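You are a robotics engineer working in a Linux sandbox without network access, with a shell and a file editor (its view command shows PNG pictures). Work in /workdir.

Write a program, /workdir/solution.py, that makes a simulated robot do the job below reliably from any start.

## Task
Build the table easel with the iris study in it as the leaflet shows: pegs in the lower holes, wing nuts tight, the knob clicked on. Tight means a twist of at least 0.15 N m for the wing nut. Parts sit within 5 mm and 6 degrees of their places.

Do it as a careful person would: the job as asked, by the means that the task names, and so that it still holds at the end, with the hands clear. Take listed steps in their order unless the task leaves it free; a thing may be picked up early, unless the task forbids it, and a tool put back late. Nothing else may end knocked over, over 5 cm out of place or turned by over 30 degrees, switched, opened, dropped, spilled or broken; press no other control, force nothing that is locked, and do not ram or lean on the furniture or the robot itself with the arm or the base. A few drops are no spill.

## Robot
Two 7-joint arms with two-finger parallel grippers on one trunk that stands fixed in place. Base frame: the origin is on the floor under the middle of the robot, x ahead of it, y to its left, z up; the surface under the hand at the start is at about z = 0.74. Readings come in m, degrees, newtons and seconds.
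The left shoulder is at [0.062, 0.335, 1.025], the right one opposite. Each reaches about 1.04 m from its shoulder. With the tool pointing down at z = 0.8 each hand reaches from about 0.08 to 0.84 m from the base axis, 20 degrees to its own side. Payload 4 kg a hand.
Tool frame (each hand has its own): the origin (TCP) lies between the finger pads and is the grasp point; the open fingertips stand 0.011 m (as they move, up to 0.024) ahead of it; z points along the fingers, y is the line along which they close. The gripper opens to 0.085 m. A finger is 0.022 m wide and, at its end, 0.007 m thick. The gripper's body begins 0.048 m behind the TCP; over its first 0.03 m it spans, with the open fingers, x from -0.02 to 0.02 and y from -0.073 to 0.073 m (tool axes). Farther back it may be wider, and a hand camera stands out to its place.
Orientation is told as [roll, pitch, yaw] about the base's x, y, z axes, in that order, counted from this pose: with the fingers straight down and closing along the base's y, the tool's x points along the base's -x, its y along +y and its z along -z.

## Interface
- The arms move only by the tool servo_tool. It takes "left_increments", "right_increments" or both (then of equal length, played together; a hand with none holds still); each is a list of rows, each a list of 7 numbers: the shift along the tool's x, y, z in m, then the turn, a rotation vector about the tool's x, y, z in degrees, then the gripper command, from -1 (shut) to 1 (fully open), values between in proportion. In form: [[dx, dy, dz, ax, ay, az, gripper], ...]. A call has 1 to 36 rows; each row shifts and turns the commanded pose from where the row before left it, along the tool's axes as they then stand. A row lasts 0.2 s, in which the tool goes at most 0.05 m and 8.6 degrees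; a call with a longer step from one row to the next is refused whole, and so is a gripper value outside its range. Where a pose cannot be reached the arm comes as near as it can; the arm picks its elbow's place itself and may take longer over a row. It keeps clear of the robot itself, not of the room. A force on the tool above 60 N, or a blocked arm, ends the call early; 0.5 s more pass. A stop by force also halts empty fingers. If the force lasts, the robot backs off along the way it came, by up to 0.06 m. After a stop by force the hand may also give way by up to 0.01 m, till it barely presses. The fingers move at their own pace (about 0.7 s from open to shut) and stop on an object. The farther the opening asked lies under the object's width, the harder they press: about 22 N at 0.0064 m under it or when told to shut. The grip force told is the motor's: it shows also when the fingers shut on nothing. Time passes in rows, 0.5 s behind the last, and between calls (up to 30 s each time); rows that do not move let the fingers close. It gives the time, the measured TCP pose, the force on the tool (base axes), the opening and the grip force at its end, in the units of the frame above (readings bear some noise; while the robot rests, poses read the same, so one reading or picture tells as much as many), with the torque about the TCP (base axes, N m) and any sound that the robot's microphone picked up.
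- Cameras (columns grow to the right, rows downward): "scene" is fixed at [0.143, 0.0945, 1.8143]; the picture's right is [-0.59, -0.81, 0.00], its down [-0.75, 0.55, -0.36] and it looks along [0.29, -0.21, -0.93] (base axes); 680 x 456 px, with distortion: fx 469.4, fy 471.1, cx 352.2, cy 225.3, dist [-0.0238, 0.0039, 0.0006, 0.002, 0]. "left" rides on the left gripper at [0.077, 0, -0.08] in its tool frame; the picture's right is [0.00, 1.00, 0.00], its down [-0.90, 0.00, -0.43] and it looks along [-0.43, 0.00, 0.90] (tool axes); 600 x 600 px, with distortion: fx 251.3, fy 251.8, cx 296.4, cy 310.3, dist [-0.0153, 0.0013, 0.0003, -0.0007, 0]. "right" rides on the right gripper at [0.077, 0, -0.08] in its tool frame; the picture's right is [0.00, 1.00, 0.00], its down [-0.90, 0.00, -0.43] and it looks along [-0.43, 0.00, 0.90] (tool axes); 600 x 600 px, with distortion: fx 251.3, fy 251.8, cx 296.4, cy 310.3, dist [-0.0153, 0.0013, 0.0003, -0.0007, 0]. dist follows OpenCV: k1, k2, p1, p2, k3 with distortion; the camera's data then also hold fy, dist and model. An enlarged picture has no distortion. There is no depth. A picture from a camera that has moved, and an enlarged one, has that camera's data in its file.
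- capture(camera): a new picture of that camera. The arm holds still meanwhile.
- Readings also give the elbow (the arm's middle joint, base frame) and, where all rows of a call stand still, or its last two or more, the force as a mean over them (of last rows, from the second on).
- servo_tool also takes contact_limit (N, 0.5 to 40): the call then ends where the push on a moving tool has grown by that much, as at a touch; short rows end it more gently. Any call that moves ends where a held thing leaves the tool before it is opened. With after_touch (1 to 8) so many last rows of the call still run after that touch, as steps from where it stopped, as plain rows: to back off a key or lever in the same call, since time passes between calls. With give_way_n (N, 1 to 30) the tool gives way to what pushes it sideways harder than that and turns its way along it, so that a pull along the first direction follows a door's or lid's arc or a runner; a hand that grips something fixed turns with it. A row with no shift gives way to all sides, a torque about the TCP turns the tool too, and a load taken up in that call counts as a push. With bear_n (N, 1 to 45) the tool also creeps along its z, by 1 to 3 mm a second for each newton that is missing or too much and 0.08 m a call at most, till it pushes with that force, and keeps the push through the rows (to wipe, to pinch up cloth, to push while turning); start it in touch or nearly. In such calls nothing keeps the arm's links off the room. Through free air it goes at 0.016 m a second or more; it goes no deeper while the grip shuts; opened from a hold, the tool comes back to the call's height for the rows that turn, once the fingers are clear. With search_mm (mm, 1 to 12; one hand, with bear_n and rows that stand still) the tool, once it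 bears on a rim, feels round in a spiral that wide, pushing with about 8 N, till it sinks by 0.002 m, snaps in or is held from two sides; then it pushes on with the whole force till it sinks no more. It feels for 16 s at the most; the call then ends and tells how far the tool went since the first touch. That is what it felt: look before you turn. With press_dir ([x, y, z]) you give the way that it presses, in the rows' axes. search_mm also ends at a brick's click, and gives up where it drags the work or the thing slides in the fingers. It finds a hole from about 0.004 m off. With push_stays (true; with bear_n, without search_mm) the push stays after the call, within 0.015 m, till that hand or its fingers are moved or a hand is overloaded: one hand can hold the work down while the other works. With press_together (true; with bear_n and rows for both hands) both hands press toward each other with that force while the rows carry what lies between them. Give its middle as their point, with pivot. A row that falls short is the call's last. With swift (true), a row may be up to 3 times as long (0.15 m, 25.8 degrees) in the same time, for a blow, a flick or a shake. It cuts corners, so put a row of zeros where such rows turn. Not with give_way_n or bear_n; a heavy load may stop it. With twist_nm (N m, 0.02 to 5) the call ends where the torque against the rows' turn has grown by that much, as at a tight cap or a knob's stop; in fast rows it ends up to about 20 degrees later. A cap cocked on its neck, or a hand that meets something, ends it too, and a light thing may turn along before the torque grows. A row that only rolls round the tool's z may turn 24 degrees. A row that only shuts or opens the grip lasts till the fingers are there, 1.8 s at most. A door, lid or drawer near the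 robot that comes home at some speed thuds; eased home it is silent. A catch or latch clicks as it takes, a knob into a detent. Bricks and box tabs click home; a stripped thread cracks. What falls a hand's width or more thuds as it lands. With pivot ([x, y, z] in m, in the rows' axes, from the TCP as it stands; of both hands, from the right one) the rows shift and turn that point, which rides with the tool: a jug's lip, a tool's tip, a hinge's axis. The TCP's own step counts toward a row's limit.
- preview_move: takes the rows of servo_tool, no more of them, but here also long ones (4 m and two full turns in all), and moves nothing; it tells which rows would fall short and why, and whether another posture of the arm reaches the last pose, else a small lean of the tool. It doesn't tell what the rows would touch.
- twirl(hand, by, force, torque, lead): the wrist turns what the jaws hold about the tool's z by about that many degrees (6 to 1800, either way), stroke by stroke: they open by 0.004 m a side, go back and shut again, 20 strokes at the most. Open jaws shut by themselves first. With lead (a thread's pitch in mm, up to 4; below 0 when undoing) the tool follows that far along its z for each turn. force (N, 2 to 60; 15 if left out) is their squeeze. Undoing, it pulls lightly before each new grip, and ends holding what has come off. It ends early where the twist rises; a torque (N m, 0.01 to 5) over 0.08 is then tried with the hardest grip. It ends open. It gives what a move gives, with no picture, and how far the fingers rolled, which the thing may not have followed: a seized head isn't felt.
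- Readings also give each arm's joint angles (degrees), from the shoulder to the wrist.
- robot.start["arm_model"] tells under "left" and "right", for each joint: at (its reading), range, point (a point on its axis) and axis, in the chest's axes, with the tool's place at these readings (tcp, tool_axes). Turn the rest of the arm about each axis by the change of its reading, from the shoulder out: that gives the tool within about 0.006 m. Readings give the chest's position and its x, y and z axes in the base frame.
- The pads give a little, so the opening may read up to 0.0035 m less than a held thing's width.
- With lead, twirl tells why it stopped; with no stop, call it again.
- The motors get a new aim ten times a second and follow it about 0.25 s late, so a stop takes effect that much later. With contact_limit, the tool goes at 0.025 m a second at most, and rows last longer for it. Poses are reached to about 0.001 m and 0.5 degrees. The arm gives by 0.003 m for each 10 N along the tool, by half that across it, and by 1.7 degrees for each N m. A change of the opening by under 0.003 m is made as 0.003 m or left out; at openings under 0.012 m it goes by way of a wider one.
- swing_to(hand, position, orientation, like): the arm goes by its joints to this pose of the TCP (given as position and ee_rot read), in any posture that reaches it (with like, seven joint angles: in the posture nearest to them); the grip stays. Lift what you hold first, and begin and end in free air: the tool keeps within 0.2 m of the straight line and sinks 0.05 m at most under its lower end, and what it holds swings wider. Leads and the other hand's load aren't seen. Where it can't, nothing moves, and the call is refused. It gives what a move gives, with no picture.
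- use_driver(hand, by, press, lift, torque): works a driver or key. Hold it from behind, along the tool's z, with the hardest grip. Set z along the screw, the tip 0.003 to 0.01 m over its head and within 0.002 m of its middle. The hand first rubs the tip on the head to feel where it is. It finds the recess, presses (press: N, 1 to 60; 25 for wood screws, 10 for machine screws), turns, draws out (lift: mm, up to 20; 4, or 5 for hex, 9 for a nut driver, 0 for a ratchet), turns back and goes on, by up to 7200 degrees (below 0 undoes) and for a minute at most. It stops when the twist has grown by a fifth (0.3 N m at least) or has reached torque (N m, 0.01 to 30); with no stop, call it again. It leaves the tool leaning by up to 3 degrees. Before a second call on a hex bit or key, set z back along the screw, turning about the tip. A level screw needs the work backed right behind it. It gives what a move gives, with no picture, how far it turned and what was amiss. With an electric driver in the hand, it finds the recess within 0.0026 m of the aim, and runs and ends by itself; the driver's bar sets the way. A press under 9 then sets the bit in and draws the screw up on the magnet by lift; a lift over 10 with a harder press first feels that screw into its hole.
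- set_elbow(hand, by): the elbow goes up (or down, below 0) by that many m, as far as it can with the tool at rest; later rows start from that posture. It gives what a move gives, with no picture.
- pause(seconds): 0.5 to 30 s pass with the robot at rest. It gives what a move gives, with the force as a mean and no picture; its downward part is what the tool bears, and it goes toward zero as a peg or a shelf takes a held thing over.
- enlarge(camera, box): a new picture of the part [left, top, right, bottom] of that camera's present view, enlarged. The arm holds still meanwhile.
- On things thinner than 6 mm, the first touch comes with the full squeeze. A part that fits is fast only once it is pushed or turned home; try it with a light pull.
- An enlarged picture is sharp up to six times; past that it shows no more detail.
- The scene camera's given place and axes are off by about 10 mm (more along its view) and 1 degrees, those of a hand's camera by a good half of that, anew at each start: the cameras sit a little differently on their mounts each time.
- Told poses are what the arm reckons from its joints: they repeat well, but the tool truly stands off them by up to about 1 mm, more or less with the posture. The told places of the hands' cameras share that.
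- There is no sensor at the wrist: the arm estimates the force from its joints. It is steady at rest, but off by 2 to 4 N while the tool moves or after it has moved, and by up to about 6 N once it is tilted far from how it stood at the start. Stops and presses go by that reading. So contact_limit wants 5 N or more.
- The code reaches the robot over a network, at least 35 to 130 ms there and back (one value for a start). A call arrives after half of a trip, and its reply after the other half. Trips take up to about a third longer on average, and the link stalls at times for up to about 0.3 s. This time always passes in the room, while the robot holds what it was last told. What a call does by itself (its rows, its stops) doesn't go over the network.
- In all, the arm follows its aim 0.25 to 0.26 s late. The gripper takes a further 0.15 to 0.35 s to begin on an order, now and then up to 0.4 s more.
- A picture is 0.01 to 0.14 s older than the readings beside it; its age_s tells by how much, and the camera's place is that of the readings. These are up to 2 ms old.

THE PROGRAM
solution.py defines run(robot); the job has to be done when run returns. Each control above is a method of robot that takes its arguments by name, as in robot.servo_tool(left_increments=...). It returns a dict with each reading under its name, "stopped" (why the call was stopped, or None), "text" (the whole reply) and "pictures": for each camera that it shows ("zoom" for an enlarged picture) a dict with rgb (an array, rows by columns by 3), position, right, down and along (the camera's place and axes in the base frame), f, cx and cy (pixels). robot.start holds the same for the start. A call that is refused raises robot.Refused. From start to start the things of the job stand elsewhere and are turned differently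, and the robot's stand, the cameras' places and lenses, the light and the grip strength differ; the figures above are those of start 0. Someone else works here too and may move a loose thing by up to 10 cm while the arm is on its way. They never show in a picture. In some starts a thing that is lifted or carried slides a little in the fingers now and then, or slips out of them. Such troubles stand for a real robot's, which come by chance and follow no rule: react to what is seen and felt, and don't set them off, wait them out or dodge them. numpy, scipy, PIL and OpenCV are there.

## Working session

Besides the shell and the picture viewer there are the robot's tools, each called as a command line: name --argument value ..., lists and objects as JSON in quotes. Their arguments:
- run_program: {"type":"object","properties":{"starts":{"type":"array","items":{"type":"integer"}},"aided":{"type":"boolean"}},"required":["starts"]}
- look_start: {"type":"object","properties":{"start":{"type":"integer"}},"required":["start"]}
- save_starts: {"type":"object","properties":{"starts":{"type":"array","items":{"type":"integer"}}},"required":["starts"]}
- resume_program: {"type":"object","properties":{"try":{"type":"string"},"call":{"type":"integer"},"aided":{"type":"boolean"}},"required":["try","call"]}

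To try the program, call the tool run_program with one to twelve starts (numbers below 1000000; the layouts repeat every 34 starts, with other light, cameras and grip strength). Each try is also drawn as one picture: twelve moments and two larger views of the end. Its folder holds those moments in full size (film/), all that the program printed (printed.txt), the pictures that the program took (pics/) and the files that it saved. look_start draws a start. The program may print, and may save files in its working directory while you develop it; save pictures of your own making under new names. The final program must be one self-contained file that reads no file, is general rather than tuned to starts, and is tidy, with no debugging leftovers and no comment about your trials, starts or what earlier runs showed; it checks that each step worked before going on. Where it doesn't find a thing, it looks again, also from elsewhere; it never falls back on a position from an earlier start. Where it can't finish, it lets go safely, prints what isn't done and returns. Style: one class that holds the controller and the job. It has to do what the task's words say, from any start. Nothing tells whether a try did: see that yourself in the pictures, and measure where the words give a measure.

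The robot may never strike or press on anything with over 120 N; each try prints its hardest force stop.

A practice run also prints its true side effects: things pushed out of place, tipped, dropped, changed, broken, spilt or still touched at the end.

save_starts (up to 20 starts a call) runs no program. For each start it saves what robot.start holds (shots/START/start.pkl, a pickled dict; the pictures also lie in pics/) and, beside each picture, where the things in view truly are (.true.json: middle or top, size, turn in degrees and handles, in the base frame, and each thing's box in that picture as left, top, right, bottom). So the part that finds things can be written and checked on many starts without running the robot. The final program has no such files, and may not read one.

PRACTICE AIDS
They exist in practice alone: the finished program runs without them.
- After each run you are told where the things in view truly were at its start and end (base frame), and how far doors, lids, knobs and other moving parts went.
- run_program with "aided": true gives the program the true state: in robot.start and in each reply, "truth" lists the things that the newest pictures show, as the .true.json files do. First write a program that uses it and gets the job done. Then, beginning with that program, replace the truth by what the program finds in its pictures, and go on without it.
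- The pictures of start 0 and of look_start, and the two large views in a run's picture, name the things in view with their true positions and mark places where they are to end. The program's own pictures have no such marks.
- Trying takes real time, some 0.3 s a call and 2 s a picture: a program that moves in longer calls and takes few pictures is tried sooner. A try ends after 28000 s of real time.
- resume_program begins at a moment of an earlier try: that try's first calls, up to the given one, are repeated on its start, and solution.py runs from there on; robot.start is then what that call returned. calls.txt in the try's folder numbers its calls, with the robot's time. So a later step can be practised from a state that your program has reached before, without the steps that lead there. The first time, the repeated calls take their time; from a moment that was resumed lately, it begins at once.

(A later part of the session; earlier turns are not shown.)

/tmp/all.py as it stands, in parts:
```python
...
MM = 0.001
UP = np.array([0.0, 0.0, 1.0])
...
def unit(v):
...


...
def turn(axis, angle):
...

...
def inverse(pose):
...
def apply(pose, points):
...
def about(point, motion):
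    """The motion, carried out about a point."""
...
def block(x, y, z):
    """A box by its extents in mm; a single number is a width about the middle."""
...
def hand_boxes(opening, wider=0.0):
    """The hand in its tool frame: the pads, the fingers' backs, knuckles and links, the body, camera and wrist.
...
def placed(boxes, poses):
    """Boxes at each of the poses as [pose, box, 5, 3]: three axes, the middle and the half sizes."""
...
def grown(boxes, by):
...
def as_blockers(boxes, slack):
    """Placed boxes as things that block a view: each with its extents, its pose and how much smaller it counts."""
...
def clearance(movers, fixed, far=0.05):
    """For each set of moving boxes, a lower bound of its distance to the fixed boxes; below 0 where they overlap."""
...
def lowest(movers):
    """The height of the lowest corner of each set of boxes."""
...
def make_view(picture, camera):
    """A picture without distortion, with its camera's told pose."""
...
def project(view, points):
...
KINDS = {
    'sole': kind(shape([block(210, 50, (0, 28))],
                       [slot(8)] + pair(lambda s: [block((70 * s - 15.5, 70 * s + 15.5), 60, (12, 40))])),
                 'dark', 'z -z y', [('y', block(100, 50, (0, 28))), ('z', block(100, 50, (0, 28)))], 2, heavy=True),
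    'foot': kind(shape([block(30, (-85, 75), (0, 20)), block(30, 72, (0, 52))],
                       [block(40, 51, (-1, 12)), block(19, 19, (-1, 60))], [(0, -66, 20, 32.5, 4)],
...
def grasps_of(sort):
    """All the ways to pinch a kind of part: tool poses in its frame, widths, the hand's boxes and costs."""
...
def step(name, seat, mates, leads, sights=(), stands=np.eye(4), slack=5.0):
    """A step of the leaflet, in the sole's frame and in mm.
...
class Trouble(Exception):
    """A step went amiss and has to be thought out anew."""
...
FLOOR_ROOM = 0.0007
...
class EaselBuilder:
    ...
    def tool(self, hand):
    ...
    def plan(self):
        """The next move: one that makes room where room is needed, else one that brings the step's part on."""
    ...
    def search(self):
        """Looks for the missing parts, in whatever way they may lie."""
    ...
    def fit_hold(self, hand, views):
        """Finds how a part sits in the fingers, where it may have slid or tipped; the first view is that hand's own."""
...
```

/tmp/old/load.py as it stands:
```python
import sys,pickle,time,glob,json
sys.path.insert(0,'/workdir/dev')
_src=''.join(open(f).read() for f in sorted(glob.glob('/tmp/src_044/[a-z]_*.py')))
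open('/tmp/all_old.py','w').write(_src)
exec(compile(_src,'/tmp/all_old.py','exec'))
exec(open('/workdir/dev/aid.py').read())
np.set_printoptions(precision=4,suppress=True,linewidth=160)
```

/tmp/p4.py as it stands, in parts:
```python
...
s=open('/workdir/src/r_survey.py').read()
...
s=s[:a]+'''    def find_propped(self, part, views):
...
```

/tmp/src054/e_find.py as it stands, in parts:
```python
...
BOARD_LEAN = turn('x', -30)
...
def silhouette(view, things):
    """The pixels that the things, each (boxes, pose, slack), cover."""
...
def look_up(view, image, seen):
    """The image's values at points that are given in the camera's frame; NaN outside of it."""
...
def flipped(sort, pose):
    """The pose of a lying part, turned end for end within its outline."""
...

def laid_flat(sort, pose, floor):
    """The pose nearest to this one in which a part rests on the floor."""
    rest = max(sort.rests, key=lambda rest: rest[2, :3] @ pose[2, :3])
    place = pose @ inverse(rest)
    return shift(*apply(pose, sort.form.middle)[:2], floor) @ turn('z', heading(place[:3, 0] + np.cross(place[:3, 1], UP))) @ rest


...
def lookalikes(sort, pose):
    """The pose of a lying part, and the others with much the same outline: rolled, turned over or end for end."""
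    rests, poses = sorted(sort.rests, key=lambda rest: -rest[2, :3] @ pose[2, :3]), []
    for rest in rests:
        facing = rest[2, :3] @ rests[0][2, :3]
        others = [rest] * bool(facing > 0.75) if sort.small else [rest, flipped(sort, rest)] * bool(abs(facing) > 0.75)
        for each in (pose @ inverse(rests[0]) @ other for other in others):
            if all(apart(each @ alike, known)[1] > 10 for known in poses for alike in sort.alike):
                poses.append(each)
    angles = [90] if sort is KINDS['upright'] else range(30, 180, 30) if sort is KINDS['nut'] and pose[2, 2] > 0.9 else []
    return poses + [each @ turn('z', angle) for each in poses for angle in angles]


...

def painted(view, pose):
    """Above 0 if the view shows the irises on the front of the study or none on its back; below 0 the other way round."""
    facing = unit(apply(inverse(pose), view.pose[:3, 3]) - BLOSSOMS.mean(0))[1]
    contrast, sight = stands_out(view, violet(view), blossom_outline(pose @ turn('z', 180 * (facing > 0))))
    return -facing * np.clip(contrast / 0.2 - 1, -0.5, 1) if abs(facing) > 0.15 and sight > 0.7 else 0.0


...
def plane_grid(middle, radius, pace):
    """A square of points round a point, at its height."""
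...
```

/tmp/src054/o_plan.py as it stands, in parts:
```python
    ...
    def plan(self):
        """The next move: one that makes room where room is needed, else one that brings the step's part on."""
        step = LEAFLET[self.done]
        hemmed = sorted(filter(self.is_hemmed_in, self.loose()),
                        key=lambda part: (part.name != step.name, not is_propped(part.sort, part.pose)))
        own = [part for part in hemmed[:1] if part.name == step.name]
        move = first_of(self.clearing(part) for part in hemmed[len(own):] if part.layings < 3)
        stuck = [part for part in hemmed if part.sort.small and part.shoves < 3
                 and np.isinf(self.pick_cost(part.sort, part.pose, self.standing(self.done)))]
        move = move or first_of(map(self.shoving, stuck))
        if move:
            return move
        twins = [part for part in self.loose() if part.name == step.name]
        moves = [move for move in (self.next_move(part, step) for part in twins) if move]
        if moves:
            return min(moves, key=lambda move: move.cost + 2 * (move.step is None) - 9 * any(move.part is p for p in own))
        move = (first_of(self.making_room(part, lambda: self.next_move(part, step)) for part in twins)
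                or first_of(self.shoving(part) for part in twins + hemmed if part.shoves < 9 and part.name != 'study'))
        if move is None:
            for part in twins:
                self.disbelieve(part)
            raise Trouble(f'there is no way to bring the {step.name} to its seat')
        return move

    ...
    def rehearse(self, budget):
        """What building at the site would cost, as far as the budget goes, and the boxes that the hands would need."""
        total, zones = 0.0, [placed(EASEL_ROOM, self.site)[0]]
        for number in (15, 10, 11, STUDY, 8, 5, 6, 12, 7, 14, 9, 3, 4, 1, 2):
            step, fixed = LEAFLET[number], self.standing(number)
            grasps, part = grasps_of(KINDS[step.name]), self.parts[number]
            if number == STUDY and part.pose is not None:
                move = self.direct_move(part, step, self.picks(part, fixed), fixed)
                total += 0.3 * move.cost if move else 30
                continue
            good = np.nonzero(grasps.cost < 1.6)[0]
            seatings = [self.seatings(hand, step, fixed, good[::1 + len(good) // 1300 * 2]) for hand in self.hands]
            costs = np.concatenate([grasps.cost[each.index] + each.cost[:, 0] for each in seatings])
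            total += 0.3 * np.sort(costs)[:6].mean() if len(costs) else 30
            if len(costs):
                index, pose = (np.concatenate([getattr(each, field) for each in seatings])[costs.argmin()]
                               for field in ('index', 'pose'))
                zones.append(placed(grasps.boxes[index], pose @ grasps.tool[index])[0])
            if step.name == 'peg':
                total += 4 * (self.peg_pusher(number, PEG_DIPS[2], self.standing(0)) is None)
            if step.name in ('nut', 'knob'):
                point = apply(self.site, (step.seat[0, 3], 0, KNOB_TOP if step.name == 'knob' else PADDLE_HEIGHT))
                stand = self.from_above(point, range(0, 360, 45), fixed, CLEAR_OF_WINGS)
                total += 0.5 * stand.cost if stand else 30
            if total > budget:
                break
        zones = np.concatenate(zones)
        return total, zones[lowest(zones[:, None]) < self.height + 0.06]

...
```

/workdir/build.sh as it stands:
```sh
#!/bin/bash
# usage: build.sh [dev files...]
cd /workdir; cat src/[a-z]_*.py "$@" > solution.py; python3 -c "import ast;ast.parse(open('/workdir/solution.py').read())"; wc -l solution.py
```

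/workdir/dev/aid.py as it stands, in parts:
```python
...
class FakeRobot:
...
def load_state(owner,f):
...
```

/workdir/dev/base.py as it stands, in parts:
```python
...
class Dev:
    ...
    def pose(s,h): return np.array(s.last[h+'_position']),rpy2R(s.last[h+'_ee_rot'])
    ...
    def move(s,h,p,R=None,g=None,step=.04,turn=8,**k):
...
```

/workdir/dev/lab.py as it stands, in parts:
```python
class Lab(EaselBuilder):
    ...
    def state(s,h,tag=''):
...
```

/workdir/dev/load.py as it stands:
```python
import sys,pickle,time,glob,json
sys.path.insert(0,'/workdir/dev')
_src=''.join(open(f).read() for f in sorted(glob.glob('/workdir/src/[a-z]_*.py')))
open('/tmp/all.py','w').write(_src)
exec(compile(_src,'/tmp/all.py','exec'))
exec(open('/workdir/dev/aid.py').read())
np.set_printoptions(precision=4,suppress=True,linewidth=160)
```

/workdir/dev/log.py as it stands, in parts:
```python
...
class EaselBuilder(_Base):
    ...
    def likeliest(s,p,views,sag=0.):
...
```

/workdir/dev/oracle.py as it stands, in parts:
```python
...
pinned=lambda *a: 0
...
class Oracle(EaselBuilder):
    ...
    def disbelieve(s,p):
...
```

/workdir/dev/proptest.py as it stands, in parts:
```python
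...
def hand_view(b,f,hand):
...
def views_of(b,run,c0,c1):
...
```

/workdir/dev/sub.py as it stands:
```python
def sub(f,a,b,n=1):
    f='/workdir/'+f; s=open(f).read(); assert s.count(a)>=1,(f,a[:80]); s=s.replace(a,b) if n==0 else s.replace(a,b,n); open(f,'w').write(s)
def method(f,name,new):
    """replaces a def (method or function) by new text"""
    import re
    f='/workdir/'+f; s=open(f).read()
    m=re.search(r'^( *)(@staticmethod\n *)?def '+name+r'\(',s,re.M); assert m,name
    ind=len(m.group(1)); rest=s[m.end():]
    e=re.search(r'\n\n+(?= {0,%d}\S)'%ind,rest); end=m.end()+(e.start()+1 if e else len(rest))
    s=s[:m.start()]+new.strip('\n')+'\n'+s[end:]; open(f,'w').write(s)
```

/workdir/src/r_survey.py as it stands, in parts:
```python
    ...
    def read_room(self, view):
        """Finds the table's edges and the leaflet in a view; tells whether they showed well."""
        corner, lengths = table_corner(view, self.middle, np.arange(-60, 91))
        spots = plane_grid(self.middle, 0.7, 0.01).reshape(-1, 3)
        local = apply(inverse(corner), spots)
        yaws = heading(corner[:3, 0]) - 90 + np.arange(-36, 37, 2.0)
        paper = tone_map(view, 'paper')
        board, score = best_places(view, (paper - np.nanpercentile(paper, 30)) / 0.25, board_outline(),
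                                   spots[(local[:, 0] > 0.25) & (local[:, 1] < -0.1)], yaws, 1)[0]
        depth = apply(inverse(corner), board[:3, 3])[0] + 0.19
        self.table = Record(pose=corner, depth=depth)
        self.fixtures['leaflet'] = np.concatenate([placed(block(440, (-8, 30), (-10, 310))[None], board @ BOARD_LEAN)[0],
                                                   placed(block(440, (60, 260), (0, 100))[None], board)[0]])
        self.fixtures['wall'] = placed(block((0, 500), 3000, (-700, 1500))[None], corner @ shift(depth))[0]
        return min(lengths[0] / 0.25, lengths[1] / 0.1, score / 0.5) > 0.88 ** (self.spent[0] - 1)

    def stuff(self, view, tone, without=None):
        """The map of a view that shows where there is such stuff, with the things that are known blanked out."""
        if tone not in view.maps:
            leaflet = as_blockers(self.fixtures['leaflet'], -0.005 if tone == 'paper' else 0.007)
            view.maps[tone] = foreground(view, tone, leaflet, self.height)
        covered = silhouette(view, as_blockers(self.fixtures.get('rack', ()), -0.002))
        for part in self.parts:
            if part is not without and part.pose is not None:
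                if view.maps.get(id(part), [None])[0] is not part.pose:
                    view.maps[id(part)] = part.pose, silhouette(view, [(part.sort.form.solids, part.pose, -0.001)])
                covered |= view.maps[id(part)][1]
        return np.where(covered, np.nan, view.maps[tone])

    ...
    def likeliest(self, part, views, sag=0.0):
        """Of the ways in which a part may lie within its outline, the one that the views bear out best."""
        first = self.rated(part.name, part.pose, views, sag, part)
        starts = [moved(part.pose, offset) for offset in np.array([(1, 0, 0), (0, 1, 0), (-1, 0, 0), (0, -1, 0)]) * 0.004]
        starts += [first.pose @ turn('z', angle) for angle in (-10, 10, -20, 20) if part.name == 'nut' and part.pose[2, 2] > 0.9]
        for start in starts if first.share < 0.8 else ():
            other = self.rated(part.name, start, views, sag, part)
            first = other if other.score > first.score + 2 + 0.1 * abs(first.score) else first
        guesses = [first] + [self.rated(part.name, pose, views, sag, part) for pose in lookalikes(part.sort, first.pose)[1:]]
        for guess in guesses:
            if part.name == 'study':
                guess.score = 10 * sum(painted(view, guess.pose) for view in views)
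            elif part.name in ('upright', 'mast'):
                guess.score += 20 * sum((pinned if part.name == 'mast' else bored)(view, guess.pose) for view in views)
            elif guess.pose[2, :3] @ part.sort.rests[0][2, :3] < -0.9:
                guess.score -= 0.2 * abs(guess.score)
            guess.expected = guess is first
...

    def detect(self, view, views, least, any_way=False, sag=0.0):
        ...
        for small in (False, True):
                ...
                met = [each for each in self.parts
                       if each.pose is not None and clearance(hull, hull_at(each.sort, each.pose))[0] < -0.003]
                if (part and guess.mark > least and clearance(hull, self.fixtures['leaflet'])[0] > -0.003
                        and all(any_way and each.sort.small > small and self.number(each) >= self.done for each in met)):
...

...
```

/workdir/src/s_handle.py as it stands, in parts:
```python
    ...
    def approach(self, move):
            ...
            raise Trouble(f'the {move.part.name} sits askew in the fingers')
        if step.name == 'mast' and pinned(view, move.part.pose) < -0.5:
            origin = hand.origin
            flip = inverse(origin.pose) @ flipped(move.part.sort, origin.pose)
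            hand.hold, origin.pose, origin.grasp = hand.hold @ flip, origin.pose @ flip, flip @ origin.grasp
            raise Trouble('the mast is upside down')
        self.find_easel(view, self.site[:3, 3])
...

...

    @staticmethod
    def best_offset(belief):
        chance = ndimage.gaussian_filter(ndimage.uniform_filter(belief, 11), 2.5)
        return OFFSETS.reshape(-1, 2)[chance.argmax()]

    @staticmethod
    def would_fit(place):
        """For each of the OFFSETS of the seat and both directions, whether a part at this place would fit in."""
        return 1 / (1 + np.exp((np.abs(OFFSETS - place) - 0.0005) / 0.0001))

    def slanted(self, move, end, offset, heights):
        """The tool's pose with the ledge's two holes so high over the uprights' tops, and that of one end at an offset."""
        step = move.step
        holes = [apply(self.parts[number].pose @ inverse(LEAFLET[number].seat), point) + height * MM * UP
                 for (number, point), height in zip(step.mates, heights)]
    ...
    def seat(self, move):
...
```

```bash
cd /workdir; export OMP_NUM_THREADS=1; cat > /tmp/e2.py <<'EOF'
exec(open('/workdir/dev/sub.py').read())
sub('src/e_find.py',"""def painted(view, pose):""","""def holed(view, pose):
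    \"\"\"Up to 1 if a view shows a knob's hole, or none, on its near end as this pose has it; down to -1 if it doesn't.\"\"\"
    to_camera = inverse(view.pose) @ pose
    sight = unit(inverse(to_camera)[:3, 3] - (0, 0, 0.007))
    light = np.where(silhouette(view, view.blockers), np.nan, cv2.blur(view.image[..., 0].astype(np.float32), (3, 3)) + 8)
    across = unit(np.cross(UP, sight))
    middles = plane_grid(UP * 0.014 * (sight[2] > 0), 0.0031, 0.0005).reshape(-1, 1, 3)
    rows = look_up(view, light, apply(to_camera, middles + np.outer((-1, 0, 1, -4.3, -5.3, 4.3, 5.3), across) * MM))
    ratios = rows[:, :3].max(1) / rows[:, 3:].min(1)
    if abs(sight[2]) < 0.25 or np.isnan(ratios).mean() > 0.3:
        return 0.0
    return np.sign(sight[2]) * np.clip((np.nanmin(ratios) - 0.7) / 0.1, -1, 1)


def painted(view, pose):""")
EOF
python3 /tmp/e2.py; ./build.sh dev/aid.py dev/log.py; grep -n "def plane_grid" -A5 src/*.py;  cat > /tmp/knobs.py <<'EOF'
import sys,re,pickle
src=open('/workdir/dev/proptest.py').read().split("CASES=")[0]
exec(src)
import io,contextlib
out=[]
for f in sorted(glob.glob('/workdir/runs/05[46]_start*/printed.txt')):
    run=f.split('/')[-2]; txt=open(f).read().splitlines()
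    states=sorted(int(re.search(r'state(\d+)',s)[1]) for s in glob.glob(f'/workdir/runs/{run}/state*.pkl'))
    b=None; n=0
    for i,l in enumerate(txt):
        m=re.match(r'\[\d+ #(\d+)\] PLAN \d+ knob (left|right)',l)
        if not m: continue
        c=int(m[1]); look=next((x for x in txt[i:i+25] if 'look knob' in x),None)
        if look is None or n>3: continue
        n+=1
        c2=int(re.match(r'\[\d+ #(\d+)\]',look)[1])
        st=max(s for s in states if s<=c)
        b=b or EaselBuilder(FakeRobot(int(run.split('start')[1])%34))
        try: load_state(b,f'/workdir/runs/{run}/state{st}.pkl')
        except Exception as e: print(run,e); continue
        k=b.parts[15]
        if k.pose is None: continue
        sh=views_of(b,run,c-3,c2)
        sh=[s for s in sh if s[0]<=c2-2][-1:]
        if not sh: continue
        h=b.hands[m[2]=='right']; v=hand_view(b,sh[0][1],h)
        if np.linalg.norm(v.told[:3,3]-b.scene.told[:3,3])<.01: print(run,'scene?',sh); continue
        v.blockers=[(hand_boxes(.029)[:9],v.tool,0.)]
        with contextlib.redirect_stdout(io.StringIO()):
            g=b.likeliest(k,[v])
        out.append((run,c2,sh[0][1],v.pose,v.tool,g.pose)); print(run,c2,sh[0][1][-14:],round(g.mark,2),g.pose[2,:3].round(1))
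pickle.dump(out,open('/tmp/knobs.pkl','wb'))
EOF
python3 /tmp/knobs.py
```

```text
3454 solution.py
src/e_find.py:258:def plane_grid(middle, radius, pace):
src/e_find.py-259-    """A square of points round a point, at its height."""
src/e_find.py-260-    steps = np.arange(-int(radius / pace), int(radius / pace) + 1) * pace
src/e_find.py-261-    return middle + np.stack([*np.meshgrid(steps, steps, indexing='ij'), np.zeros((len(steps),) * 2)], -1)
src/e_find.py-262-
src/e_find.py-263-
054_start88 769 s/825_zoom.png 1.0 [0. 0. 1.]
054_start89 663 s/713_zoom.png 1.0 [0. 0. 1.]
054_start90 735 s/787_zoom.png 0.0 [0. 0. 1.]
054_start91 793 s/847_zoom.png 0.0 [-0.  0.  1.]
054_start92 819 s/875_zoom.png 0.0 [0. 0. 1.]
054_start93 180 s/202_zoom.png 0.0 [-0.  0.  1.]
054_start93 684 s/734_zoom.png 0.0 [-0.  0.  1.]
054_start94 714 s/765_zoom.png 0.0 [0. 0. 1.]
054_start96 38 s/045_zoom.png 0.0 [0. 0. 1.]
054_start96 681 s/728_zoom.png 0.0 [0. 0. 1.]
054_start96 753 s/805_zoom.png 0.93 [0. 0. 1.]
054_start97 649 s/699_zoom.png 0.0 [0. 0. 1.]
054_start98 654 s/702_zoom.png 0.0 [0. 0. 1.]
054_start99 scene? [(1076, '/workdir/runs/054_start99/pics/1142_zoom.png', '1076 1891.6 s enlarge')]
056_start101 729 s/785_zoom.png 0.81 [0. 0. 1.]
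056_start102 407 s/446_zoom.png 0.99 [-0.  0.  1.]
056_start102 796 s/848_zoom.png 0.51 [-0.  0.  1.]
056_start103 scene? [(832, '/workdir/runs/056_start103/pics/892_zoom.png', '832 1453.9 s enlarge')]
056_start103 scene? [(852, '/workdir/runs/056_start103/pics/913_zoom.png', '852 1499.0 s enlarge')]
056_start104 106 s/127_zoom.png 0.64 [0. 0. 1.]
056_start104 727 s/782_zoom.png 0.76 [0. 0. 1.]
056_start105 703 s/755_zoom.png 0.98 [0. 0. 1.]
056_start106 721 s/771_zoom.png 0.0 [ 0.  0. -1.]
056_start106 735 s/786_zoom.png 0.79 [0. 1. 0.]
056_start106 835 s/886_zoom.png 0.0 [0. 1. 0.]
056_start106 937 s/990_zoom.png 0.0 [0. 1. 0.]
056_start107 scene? [(796, '/workdir/runs/056_start107/pics/855_zoom.png', '796 1385.2 s enlarge')]
056_start108 808 s/858_zoom.png 0.0 [0. 0. 1.]
056_start109 scene? [(665, '/workdir/runs/056_start109/pics/721_zoom.png', '665 1178.6 s enlarge')]
056_start111 714 s/766_zoom.png 0.0 [0. 0. 1.]
```

```bash
cd /workdir; export OMP_NUM_THREADS=1; cat > /tmp/knobs.py <<'EOF'
import sys,re,pickle
src=open('/workdir/dev/proptest.py').read().split("CASES=")[0]
exec(src)
import io,contextlib
out=[]
def pic_at(b,run,t,h,w):
    sh=[s for s in views_of(b,run,0,9999) if t-2.5<float(s[2].split()[1])<=t+0.6]
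    for s in sh[::-1]:
        v=hand_view(b,s[1],h)
        if np.linalg.norm(v.told[:3,3]-b.scene.told[:3,3])>.01:
            v.blockers=[(hand_boxes(w)[:9],v.tool,0.)]; return s[1],v
    return None,None
T=lambda l:int(re.match(r'\[(\d+) #',l)[1])
for f in sorted(glob.glob('/workdir/runs/05[46]_start*/printed.txt')):
    run=f.split('/')[-2]; txt=open(f).read().splitlines()
    states=sorted(int(re.search(r'state(\d+)',s)[1]) for s in glob.glob(f'/workdir/runs/{run}/state*.pkl'))
    b=None; n=0
    for i,l in enumerate(txt):
        m=re.match(r'\[\d+ #(\d+)\] PLAN \d+ knob (left|right) (\w+)',l)
        if not m: continue
        c=int(m[1]); look=next((x for x in txt[i:i+25] if 'look knob' in x),None)
        if look is None or n>3: continue
        n+=1
        st=max(s for s in states if s<=c)
        b=b or EaselBuilder(FakeRobot(int(run.split('start')[1])%34))
        load_state(b,f'/workdir/runs/{run}/state{st}.pkl')
        k=b.parts[15]
        if k.pose is None: continue
        h=b.hands[m[2]=='right']
        with contextlib.redirect_stdout(io.StringIO()):
            try: move=b.plan() if m[3]=='seat' else None
            except Exception: move=None
            p,v=pic_at(b,run,T(look),h,.029)
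            if p:
                g=b.likeliest(k,[v]); out.append((run,'look',p,v.pose,v.blockers,g.pose))
            hold=next((x for x in txt[i:i+40] if ' hold ' in x),None)
            if move and hold and move.part is k:
                p,v=pic_at(b,run,T(hold),h,.022)
                if p:
                    h.load,h.hold,h.width=k,inverse(move.tool),.022
                    ok=b.fit_hold(h,[v]); out.append((run,'hold',p,v.pose,v.blockers,k.pose)); h.load=None
pickle.dump(out,open('/tmp/knobs.pkl','wb')); print(len(out))
EOF
python3 /tmp/knobs.py; cat > /tmp/knobs2.py <<'EOF'
import sys,re,pickle
src=open('/workdir/dev/proptest.py').read().split("CASES=")[0]
exec(src)
ims=[]
for run,tag,p,pose,bl,kp in pickle.load(open('/tmp/knobs.pkl','rb')):
    d=json.load(open(p[:-4]+'.json')); d['rgb']=np.array(Image.open(p).convert('RGB')); v=make_view(d,'x'); v.pose=pose; v.blockers=bl
    flip=kp@about((0,0,.0072),turn('x',180))
    s=unit(inverse(inverse(v.pose)@kp)[:3,3]-(0,0,.007))[2]
    a,c=holed(v,kp),holed(v,flip)
    u=project(v,apply(kp,(0,0,.007))); r=.017*v.f/np.linalg.norm(kp[:3,3]-pose[:3,3])
    im=cv2.warpAffine(cv2.imread(p),np.array([[80/r,0,80-u[0]*80/r],[0,80/r,80-u[1]*80/r]]),(160,160))
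    cv2.putText(im,f'{run[9:]} {tag} s{s:.2f}',(2,12),0,.4,(0,255,255)); cv2.putText(im,f'{a:.2f} {c:.2f}',(2,154),0,.45,(0,255,0))
    ims.append(im)
while len(ims)%10: ims.append(np.zeros_like(ims[0]))
cv2.imwrite('/tmp/k.png',np.vstack([np.hstack(ims[i:i+10]) for i in range(0,len(ims),10)]))
EOF
python3 /tmp/knobs2.py
```

```text
52
```

View /tmp/k.png

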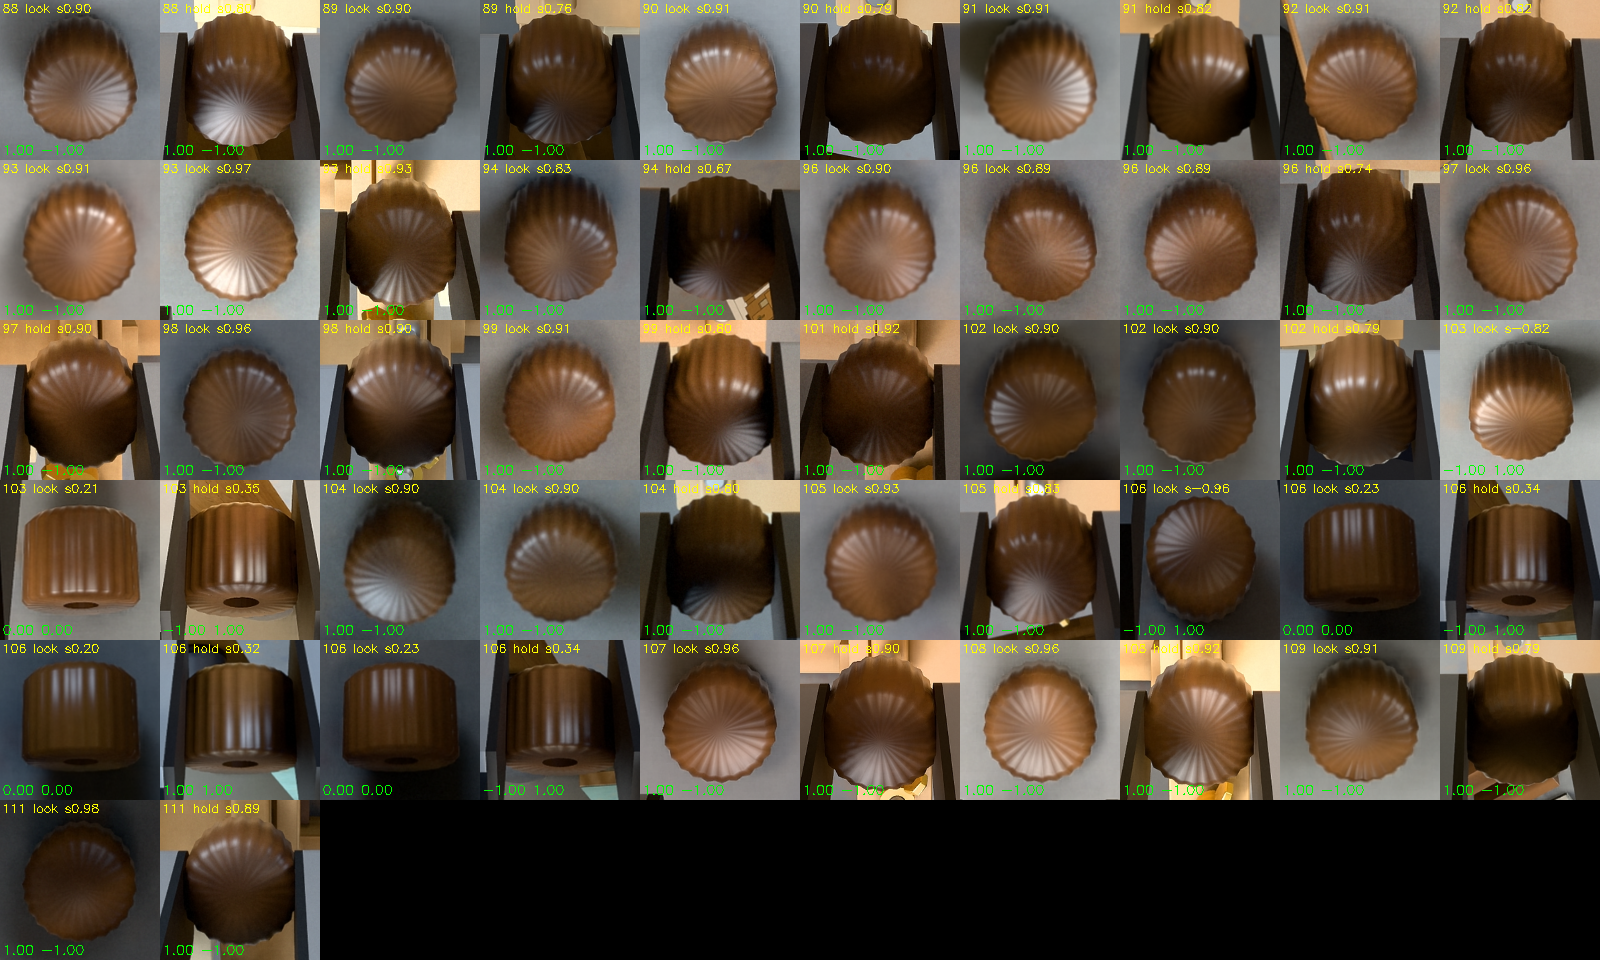

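```bash
cd /workdir; export OMP_NUM_THREADS=1; cat > /tmp/knobs3.py <<'EOF'
import sys,re,pickle
src=open('/workdir/dev/proptest.py').read().split("CASES=")[0]
exec(src)
def ratio(view, pose):
    to_camera = inverse(view.pose) @ pose
    sight = unit(inverse(to_camera)[:3, 3] - (0, 0, 0.007))
    light = np.where(silhouette(view, view.blockers), np.nan, cv2.blur(view.image[..., 0].astype(np.float32), (3, 3)) + 8)
    across = unit(np.cross(UP, sight))
    middles = plane_grid(UP * 0.014 * (sight[2] > 0), 0.0031, 0.0005).reshape(-1, 1, 3)
    rows = look_up(view, light, apply(to_camera, middles + np.outer((-1, 0, 1, -4.3, -5.3, 4.3, 5.3), across) * MM))
    ratios = rows[:, :3].max(1) / rows[:, 3:].min(1)
    return round(float(np.nanmin(ratios)),2), round(np.isnan(ratios).mean(),2), round(view.f/np.linalg.norm(to_camera[:3,3])/1000,1)
r=[]
for run,tag,p,pose,bl,kp in pickle.load(open('/tmp/knobs.pkl','rb')):
    d=json.load(open(p[:-4]+'.json')); d['rgb']=np.array(Image.open(p).convert('RGB')); v=make_view(d,'x'); v.pose=pose; v.blockers=bl
    flip=kp@about((0,0,.0072),turn('x',180))
    s=unit(inverse(inverse(v.pose)@kp)[:3,3]-(0,0,.007))[2]
    if abs(s)<.5: print(run,tag,round(s,2),ratio(v,kp),ratio(v,flip))
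    else: r.append((ratio(v,kp)[0],ratio(v,flip)[0]))
print(np.sort(np.array(r),0)[:8].T)
EOF
python3 /tmp/knobs3.py; grep -n "image" src/c_vision.py | head; grep -n "likeliest\|lookalikes" src/*.py dev/log.py dev/oracle.py | cut -c1-140
```

```text
056_start103 look 0.21 (0.74, np.float64(0.0), np.float64(4.7)) (0.57, np.float64(0.0), np.float64(4.8))
056_start103 hold 0.35 (0.45, np.float64(0.0), np.float64(5.7)) (0.45, np.float64(0.0), np.float64(5.9))
056_start106 look 0.23 (0.56, np.float64(0.0), np.float64(4.8)) (0.56, np.float64(0.0), np.float64(4.8))
056_start106 hold 0.34 (0.59, np.float64(0.0), np.float64(5.7)) (0.55, np.float64(0.0), np.float64(5.9))
056_start106 look 0.2 (0.57, np.float64(0.0), np.float64(4.6)) (0.57, np.float64(0.0), np.float64(4.7))
056_start106 hold 0.32 (0.81, np.float64(0.0), np.float64(5.6)) (0.52, np.float64(0.0), np.float64(5.8))
056_start106 look 0.23 (0.49, np.float64(0.0), np.float64(4.8)) (0.47, np.float64(0.0), np.float64(4.9))
056_start106 hold 0.34 (0.55, np.float64(0.0), np.float64(5.6)) (0.52, np.float64(0.0), np.float64(5.8))
[[0.87 0.88 0.9  0.93 0.93 0.93 0.93 0.93]
 [0.87 0.89 0.89 0.92 0.92 0.93 0.94 0.94]]
7:    image = picture['rgb']
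12:        image = cv2.undistort(image, lens, np.asarray(picture['dist'], float), None, ideal)
15:    return Record(camera=camera, image=image, f=f, centre=centre, told=told, pose=told,
16:                  size=np.array(image.shape[1::-1]), blockers=[], maps={})
100:        image = cv2.GaussianBlur(view.image.astype(np.float32), (0, 0), 0.7)
101:        image = 255 * ((image + 12) / 267) ** 0.75
102:        view.slopes = [cv2.Scharr(image, cv2.CV_32F, *d, scale=1 / 32) for d in ((1, 0), (0, 1))]
src/e_find.py:111:def lookalikes(sort, pose):
src/r_survey.py:104:    def likeliest(self, part, views, sag=0.0):
src/r_survey.py:112:        guesses = [first] + [self.rated(part.name, pose, views, sag, part) for pose in lookalikes(part.sort, first.pose)
src/r_survey.py:142:                    part.pose = self.likeliest(part, views, sag).pose
src/r_survey.py:223:        best = self.rated(part.name, self.likeliest(Record(name=part.name, sort=part.sort, pose=pose), views).pose, view
src/r_survey.py:292:        near, guess = self.neighbours(part, part.pose, 0.04), self.likeliest(part, [view])
src/s_handle.py:459:        """Brings the held part into its seat; where it catches, tries the likeliest place beside."""
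dev/log.py:74:    def likeliest(s,p,views,sag=0.):
dev/log.py:75:        s.gs=[]; g=super().likeliest(p,views,sag)
```

```bash
cd /workdir; export OMP_NUM_THREADS=1; cat > /tmp/e3.py <<'EOF'
exec(open('/workdir/dev/sub.py').read())
sub('src/e_find.py',"""    middles = plane_grid(UP * 0.014 * (sight[2] > 0), 0.0031, 0.0005).reshape(-1, 1, 3)
    rows = look_up(view, light, apply(to_camera, middles + np.outer((-1, 0, 1, -4.3, -5.3, 4.3, 5.3), across) * MM))
    ratios = rows[:, :3].max(1) / rows[:, 3:].min(1)
    if abs(sight[2]) < 0.25 or np.isnan(ratios).mean() > 0.3:
        return 0.0
    return np.sign(sight[2]) * np.clip((np.nanmin(ratios) - 0.7) / 0.1, -1, 1)
""","""    middles = np.reshape([plane_grid(UP * (14 * (sight[2] > 0) + z) * MM, 0.0026, 0.0005) for z in (-2, 0, 2)], (-1, 1, 3))
    rows = look_up(view, light, apply(to_camera, middles + np.outer((-1, 0, 1, -4.3, -5.3, 4.3, 5.3), across) * MM))
    ratios = rows[:, :3].max(1) / rows[:, 3:].min(1)
    if abs(sight[2]) < 0.15 or np.isnan(ratios).mean() > 0.3:
        return 0.0
    return np.sign(sight[2]) * np.clip((np.nanmin(ratios) - 0.72) / 0.1, -1, float(abs(sight[2]) > 0.25))
""")
sub('src/e_find.py',"""def laid_flat(sort, pose, floor):""","""def upended(sort, pose):
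    \"\"\"The pose of a standing or lying part with its top and bottom exchanged.\"\"\"
    return pose @ about(sort.form.middle, turn('y', 180)) if abs(pose[2, 2]) > 0.9 else flipped(sort, pose)


def laid_flat(sort, pose, floor):""")
sub('src/e_find.py',"""    rests, poses = sorted(sort.rests, key=lambda rest: -rest[2, :3] @ pose[2, :3]), []
""","""    if sort is KINDS['knob']:
        return [pose, upended(sort, pose)]
    rests, poses = sorted(sort.rests, key=lambda rest: -rest[2, :3] @ pose[2, :3]), []
""")
sub('src/r_survey.py',"""            if part.name == 'study':
                guess.score = 10 * sum(painted(view, guess.pose) for view in views)
""","""            if part.name in ('study', 'knob'):
                guess.score = 10 * sum((holed if part.name == 'knob' else painted)(view, guess.pose) for view in views)
""")
sub('src/s_handle.py',"""        if step.name == 'mast' and pinned(view, move.part.pose) < -0.5:
            origin = hand.origin
            flip = inverse(origin.pose) @ flipped(move.part.sort, origin.pose)
""","""        if step.name in ('mast', 'knob') and (holed if step.name == 'knob' else pinned)(view, move.part.pose) < -0.5:
            origin = hand.origin
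            flip = inverse(origin.pose) @ upended(move.part.sort, origin.pose)
""")
sub('src/s_handle.py',"""raise Trouble('the mast is upside down')""","""raise Trouble(f'the {step.name} is upside down')""")
sub('src/o_plan.py',"""    @staticmethod
    def varied(sort, index, costs, *rests, count=24):
        \"\"\"Some of the cheapest grasps, all unlike, that suit the part lying in each of these ways.\"\"\"
        grasps = grasps_of(sort)
        index = index[np.argsort(grasps.cost[index] + costs)]
        for rest in rests:
            tools = rest @ grasps.tool[index]
            index = index[(lowest(placed(grasps.boxes[index], tools)) > FLOOR_ROOM) & (tools[:, 2, 2] < -0.1)]
""","""    @staticmethod
    def suited(sort, index, rest):
        \"\"\"Those of the grasps that keep off the table with the part lying in this way.\"\"\"
        grasps = grasps_of(sort)
        tools = rest @ grasps.tool[index]
        return index[(lowest(placed(grasps.boxes[index], tools)) > FLOOR_ROOM) & (tools[:, 2, 2] < -0.1)]

    def varied(self, sort, index, costs, *rests, count=24):
        \"\"\"Some of the cheapest grasps, all unlike, that suit the part lying in each of these ways.\"\"\"
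        grasps = grasps_of(sort)
        index = index[np.argsort(grasps.cost[index] + costs)]
        for rest in rests:
            index = self.suited(sort, index, rest)
""")
sub('src/o_plan.py',"""            good = np.nonzero(grasps.cost < 1.6)[0]
            seatings""","""            likeness = np.array(part.sort.rests)[:, 2, :3] @ step.seat[2, :3]
            good = np.unique(np.concatenate([self.suited(part.sort, np.nonzero(grasps.cost < 1.6)[0], part.sort.rests[k])
                                             for k in np.nonzero(likeness > likeness.max() - 0.1)[0]]))
            seatings""")
sub('src/o_plan.py',"""            total += 0.3 * np.sort(costs)[:6].mean() if len(costs) else 30
""","""            total += 0.3 * np.sort(np.append(costs, [12] * 6))[:6].mean() if len(costs) else 30
""")
sub('src/r_survey.py',"""        self.table = Record(pose=corner, depth=depth)
        self.fixtures['leaflet'] = np.concatenate([placed(block(440, (-8, 30), (-10, 310))[None], board @ BOARD_LEAN)[0],
                                                   placed(block(440, (60, 260), (0, 100))[None], board)[0]])
""","""        self.fixtures['leaflet'] = np.concatenate([placed(block(440, (-8, 30), (-10, 310))[None], board @ BOARD_LEAN)[0],
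                                                   placed(block(440, (60, 260), (0, 100))[None], board)[0]])
        self.table = Record(pose=corner, depth=depth, leaflet=self.fixtures['leaflet'])
""")
sub('src/r_survey.py',"""leaflet = as_blockers(self.fixtures['leaflet'], -0.005 if""","""leaflet = as_blockers(self.table.leaflet, -0.005 if""")
sub('src/r_survey.py',"""clearance(hull, self.fixtures['leaflet'])[0] > -0.003""","""clearance(hull, self.table.leaflet)[0] > -0.01""")
EOF
python3 /tmp/e3.py; ./build.sh dev/aid.py dev/log.py; python3 /tmp/knobs2.py; cat dev/oracle.py | head -80; cat dev/load.py
```

```text
3468 solution.py
exec(open('/workdir/dev/load.py').read())
import traceback
pinned=lambda *a: 0
class Kin(FakeRobot):
    def __init__(s,n):
        super().__init__(n); s.r={k:v for k,v in s.start.items() if k!='pictures'}; s.r['text']=''; s.r['stopped']=None
        s.arm={h:make_arm(s.start['arm_model'][h],np.array(s.start['chest position'])) for h in('left','right')}
        s.T={h:pose_from_reading(s.r[h+'_position'],s.r[h+'_ee_rot']) for h in s.arm}; s.width=0; s.rolled=0; s.t=0; s.swings=0; s.short=0; s.calls=0
    def out(s,h):
        s.r[h+'_position']=s.T[h][:3,3].tolist(); s.r[h+'_ee_rot']=angles_of(s.T[h]); s.r['time']=s.t; s.calls+=1; return dict(s.r)
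    def servo_tool(s,**a):
        h='left' if 'left_increments' in a else 'right'; rows=a[h+'_increments']; P=[]; assert 0<len(rows)<=36
        for r in rows:
            assert np.linalg.norm(r[:3])<=.05 and np.linalg.norm(r[3:6])<=(24 if not any(r[:5]) else 8.6) and abs(r[6])<=1,r
            s.T[h]=s.T[h]@nudge([*r[:3],*np.radians(r[3:6])]); P.append(s.T[h]); s.t+=max(.2,np.linalg.norm(r[:3])/.025*('contact_limit' in a))
        s.t+=.7
        if not any(any(r[:5]) for r in rows): p=[np.array(s.r[h+'_joint angles'])+np.eye(7)[6]*s.arm[h].signs[6]*sum(r[5] for r in rows)]
        else: p=track(s.arm[h],np.array(s.r[h+'_joint angles']),P)
        if p is None:
            s.short+=1; print('      !! short',h,tdesc(P[-1]),np.round(s.r[h+'_joint angles']),[f.name for f in traceback.extract_stack()[-7:-3]])
            Q=postures(s.arm[h],P[-1][None])[0]; c=np.abs(np.nan_to_num(Q,nan=999)-s.r[h+'_joint angles']).max(1); q=Q[c.argmin()] if c.min()<500 else np.array(s.r[h+'_joint angles'])
        else: q=p[-1]
        s.r[h+'_joint angles']=q.tolist(); o=(rows[-1][6]+1)/2*.085
        s.r[h+'_opening']=max(o,s.width if h==s.wh else 0) if o or h==s.wh else s.r[h+'_opening']
        if abs(o-.017)<1e-6 and rows[0][5]>0: s.rolled+=sum(r[5] for r in rows)
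        s.r[h+'_gripper_force']=max(0,(s.rolled-2000)/10)
        s.r['text']='heard: snap' if o==0 and not s.width else ''
        return s.out(h)
    wh=None
    def swing_to(s,hand,position,orientation,like):
        s.T[hand]=pose_from_reading(position,orientation); s.r[hand+'_joint angles']=like; s.t+=5; s.swings+=1; return s.out(hand)
class Oracle(EaselBuilder):
    verbose=True
    def survey(s):
        T=true_parts(s.n)
        s.fixtures['unseen'] = placed(block((250, 1500), 3000, (0, 940))[None], np.eye(4))[0]
        for h in s.hands: h.rest=s.resting_place(h)
        s.scene.blockers=[(CHEST[None],np.eye(4),0.)]+[b for h in s.hands for b in as_blockers(s.arm_boxes(h),-.008)]
        ok=s.read_room(s.scene)
        for h in s.hands: s.park(h)
        del s.fixtures['unseen']
        for p in s.parts:
            i=next((i for i,t in enumerate(T) if t.name==p.name),None)
            if i is None: print('NO TRUTH',p.name); raise SystemExit
            p.pose=T.pop(i).pose; p.last=None
        s.fixtures['rack']=placed(RACK[None],s.parts[13].pose)[0]
    def picture(s,hand,points=None,margin=12): s.robot.t+=.2; return Record(tool=s.tool(hand) if hand else None,hand=hand)
    def look_over(s,h,p): return True
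    def glance(s): pass
    def verify(s,*a): pass
    def check_hold(s,h,around=None): return Record()
    def refit(s,*a): return Record(count=100,share=1)
    def measure(s,m,*a): s.meas+=1
    def is_seated(s,v): return True
    def see_from_above(s,h,p): return .202
    def review(s): s.unsure=None
    meas=0
    def pick(s,m):
        s.log.append(f"{m.part.name}{'' if m.step else '>'}:{m.hand.name[0]}{m.cost:.1f}")
        if s.verbose: print(f'   t={s.robot.t:.0f}',m.part.name,m.hand.name,'seat' if m.step else 'stage',round(m.cost,2),tdesc(m.part.pose@m.tool),'|',tdesc(m.goal@m.tool),'cpu',round(time.time()-s.t0,1))
        s.robot.width=0; s.m=m; super().pick(m)
    def grip(s,m,o): s.m=m; return super().grip(m,o)
    def hand_over(s,m):
        m.giving.step=None; s.log.append(f'HAND{m.cost:.1f}'); super().hand_over(m)
        if s.verbose: print('   taker',tdesc(m.hand.aim),'lays',tdesc(m.goal@m.tool))
    def shove(s,m):
        s.log.append(f"{m.part.name}~:{m.hand.name[0]}{m.cost:.1f}")
        if s.verbose: print('   shove',m.part.name,m.hand.name,m.cost,tdesc(m.way[1]),tdesc(m.way[2]),'cpu',round(time.time()-s.t0,1))
        super().shove(m); m.part.pose=m.goal; m.part.last=None; s.ghosts=[]
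    def set_jaws(s,h,o):
        if s.other(h).load is not None and o: return super().set_jaws(h,o)
        s.robot.wh=h.name; s.robot.width=s.m.width if sys._getframe(1).f_code.co_name=='grip' and o<s.m.width else 0
        super().set_jaws(h,o)
    def tighten(s,n): s.robot.rolled=0; super().tighten(n); s.robot.rolled=0
    def peek(s,m):
        k=np.linalg.eigvalsh(s.insight(m,m.hand.aim)); n=s.meas; super().peek(m); s.log[-1]+='*'*(s.meas-n)
        if s.verbose: print('        insight',k.round(1).ravel(),'peeks',s.meas-n)
    def post_watch(s,m):
        dump_state(s,f'/tmp/mast{s.n}.pkl',m) if 0 else None
        t=time.time(); w=super().post_watch(m); p=apply(s.site,m.step.mates[0][1])
import sys,pickle,time,glob,json
sys.path.insert(0,'/workdir/dev')
_src=''.join(open(f).read() for f in sorted(glob.glob('/workdir/src/[a-z]_*.py')))
open('/tmp/all.py','w').write(_src)
exec(compile(_src,'/tmp/all.py','exec'))
exec(open('/workdir/dev/aid.py').read())
np.set_printoptions(precision=4,suppress=True,linewidth=160)
```

View /tmp/k.png

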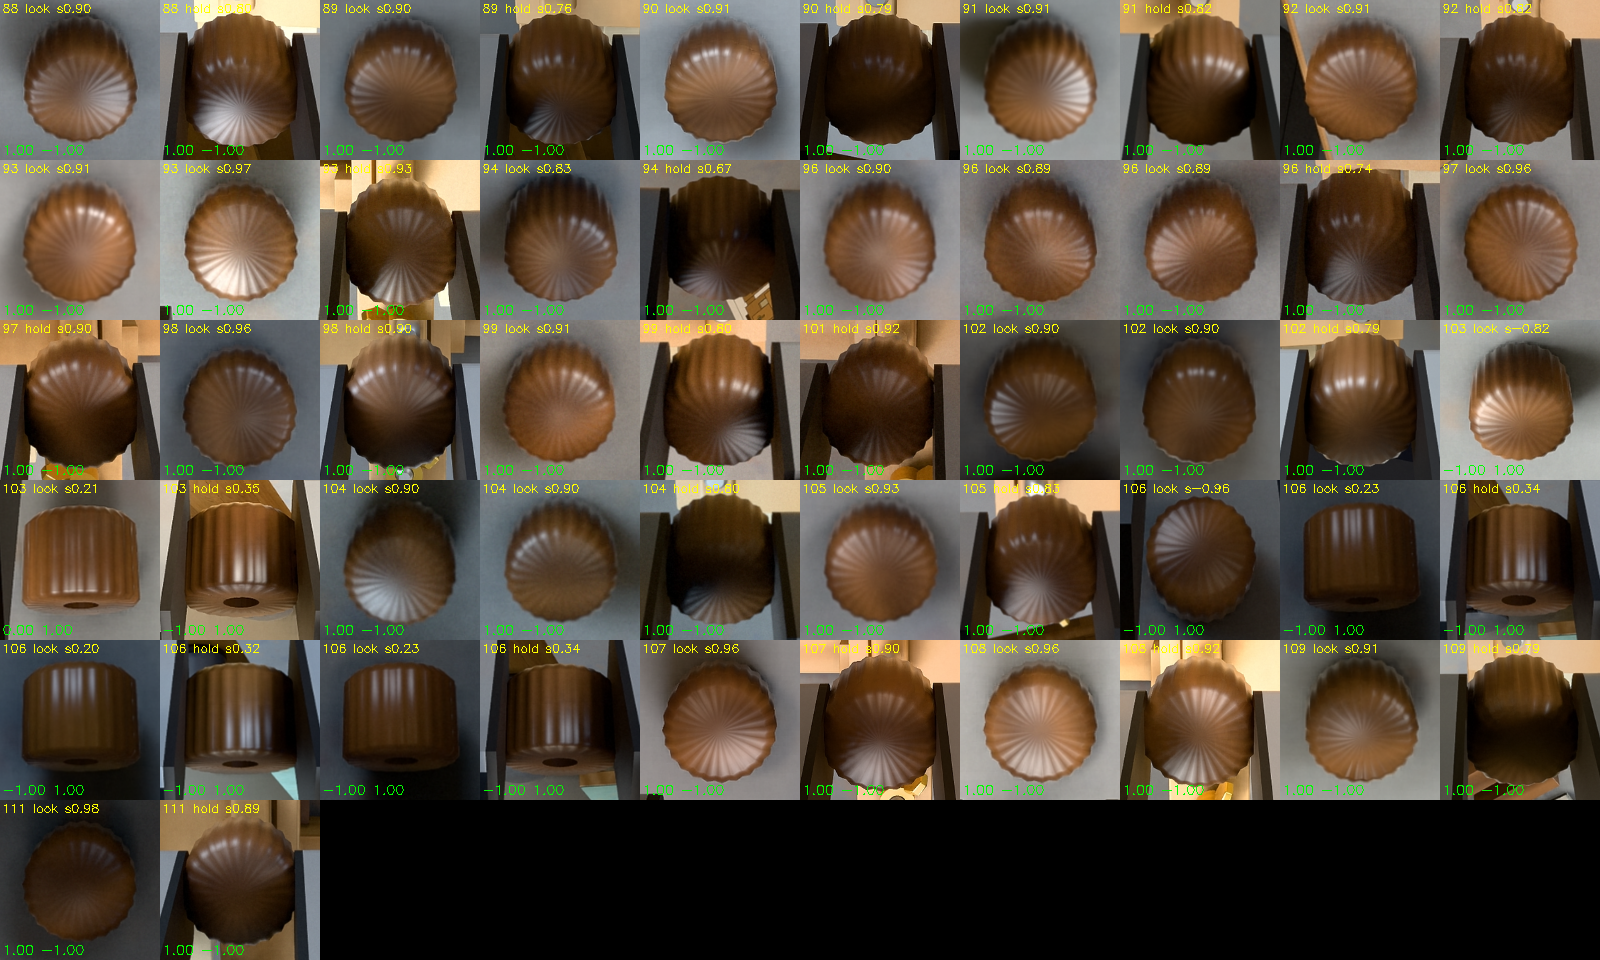

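```bash
cd /workdir; export OMP_NUM_THREADS=1; cat > /tmp/e4.py <<'EOF'
exec(open('/workdir/dev/sub.py').read())
sub('src/o_plan.py',"""            for part in twins:
                self.disbelieve(part)
            raise Trouble(f'there""","""            for part in twins:
                self.disbelieve(part)
            self.fixtures['leaflet'] = grown(self.table.leaflet, -0.007)
            raise Trouble(f'there""")
sub('src/o_plan.py',"""        \"\"\"The next move: one that makes room where room is needed, else one that brings the step's part on.\"\"\"
""","""        \"\"\"The next move: one that makes room where room is needed, else one that brings the step's part on.

        Where there is none, the part is looked for anew, and from then on the fingers may come closer to the leaflet.
        \"\"\"
""")
sub('dev/oracle.py',"pinned=lambda *a: 0","pinned=holed=lambda *a: 0")
EOF
python3 /tmp/e4.py; grep -n "def load_state" -A16 dev/aid.py; sed -n 80,120p dev/oracle.py
```

```text
49:def load_state(owner,f):
50-    with open(f,'rb') as o: u=_U(o); u.owner=owner; d,extra=u.load()
51-    vars(owner).update(d); return extra
        t=time.time(); w=super().post_watch(m); p=apply(s.site,m.step.mates[0][1])
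        if w: e=(w.aim@w.camera)[:3,3]-p; s.log.append(f'W{abs(unit(e)@m.hand.aim[:3,1]):.2f}/{np.linalg.norm(e):.2f}/{time.time()-t:.1f}s')
        else: s.log.append('NOWATCH')
        return w
    def peg_pusher(s,p,dip,ar):
        r=super().peg_pusher(p,dip,ar)
        if r and s.done>6: s.log.append(f'P{dip}')
        return r
    def disbelieve(s,p):
        if os.environ.get('DUMP'): dump_state(s,'/tmp/st.pkl')
        raise SystemExit(print('==',s.n,'NO WAY',p.name,s.centre(p),' '.join(s.log)))
    def rehearse(s,b):
        r=super().rehearse(b)
        if s.verbose: print('      site',s.site[:2,3],round(heading(s.site[:3,0])),round(r[0],1),'budget',round(b,1))
        return r
if __name__=='__main__':
    for n in map(int,sys.argv[1].split(',')):
        s=Oracle(Kin(n)); s.n=n; s.t0=time.time(); s.log=[]; s.verbose=len(sys.argv)>2
        try: s.build(); s.finish()
        except SystemExit: continue
        print(f'== {n} site {s.site[:2,3].round(2)} {heading(s.site[:3,0]):.0f} t={s.robot.t:.0f} calls={s.robot.calls} swings={s.robot.swings} short={s.robot.short} cpu={time.time()-s.t0:.0f}',' '.join(s.log),flush=True)
```

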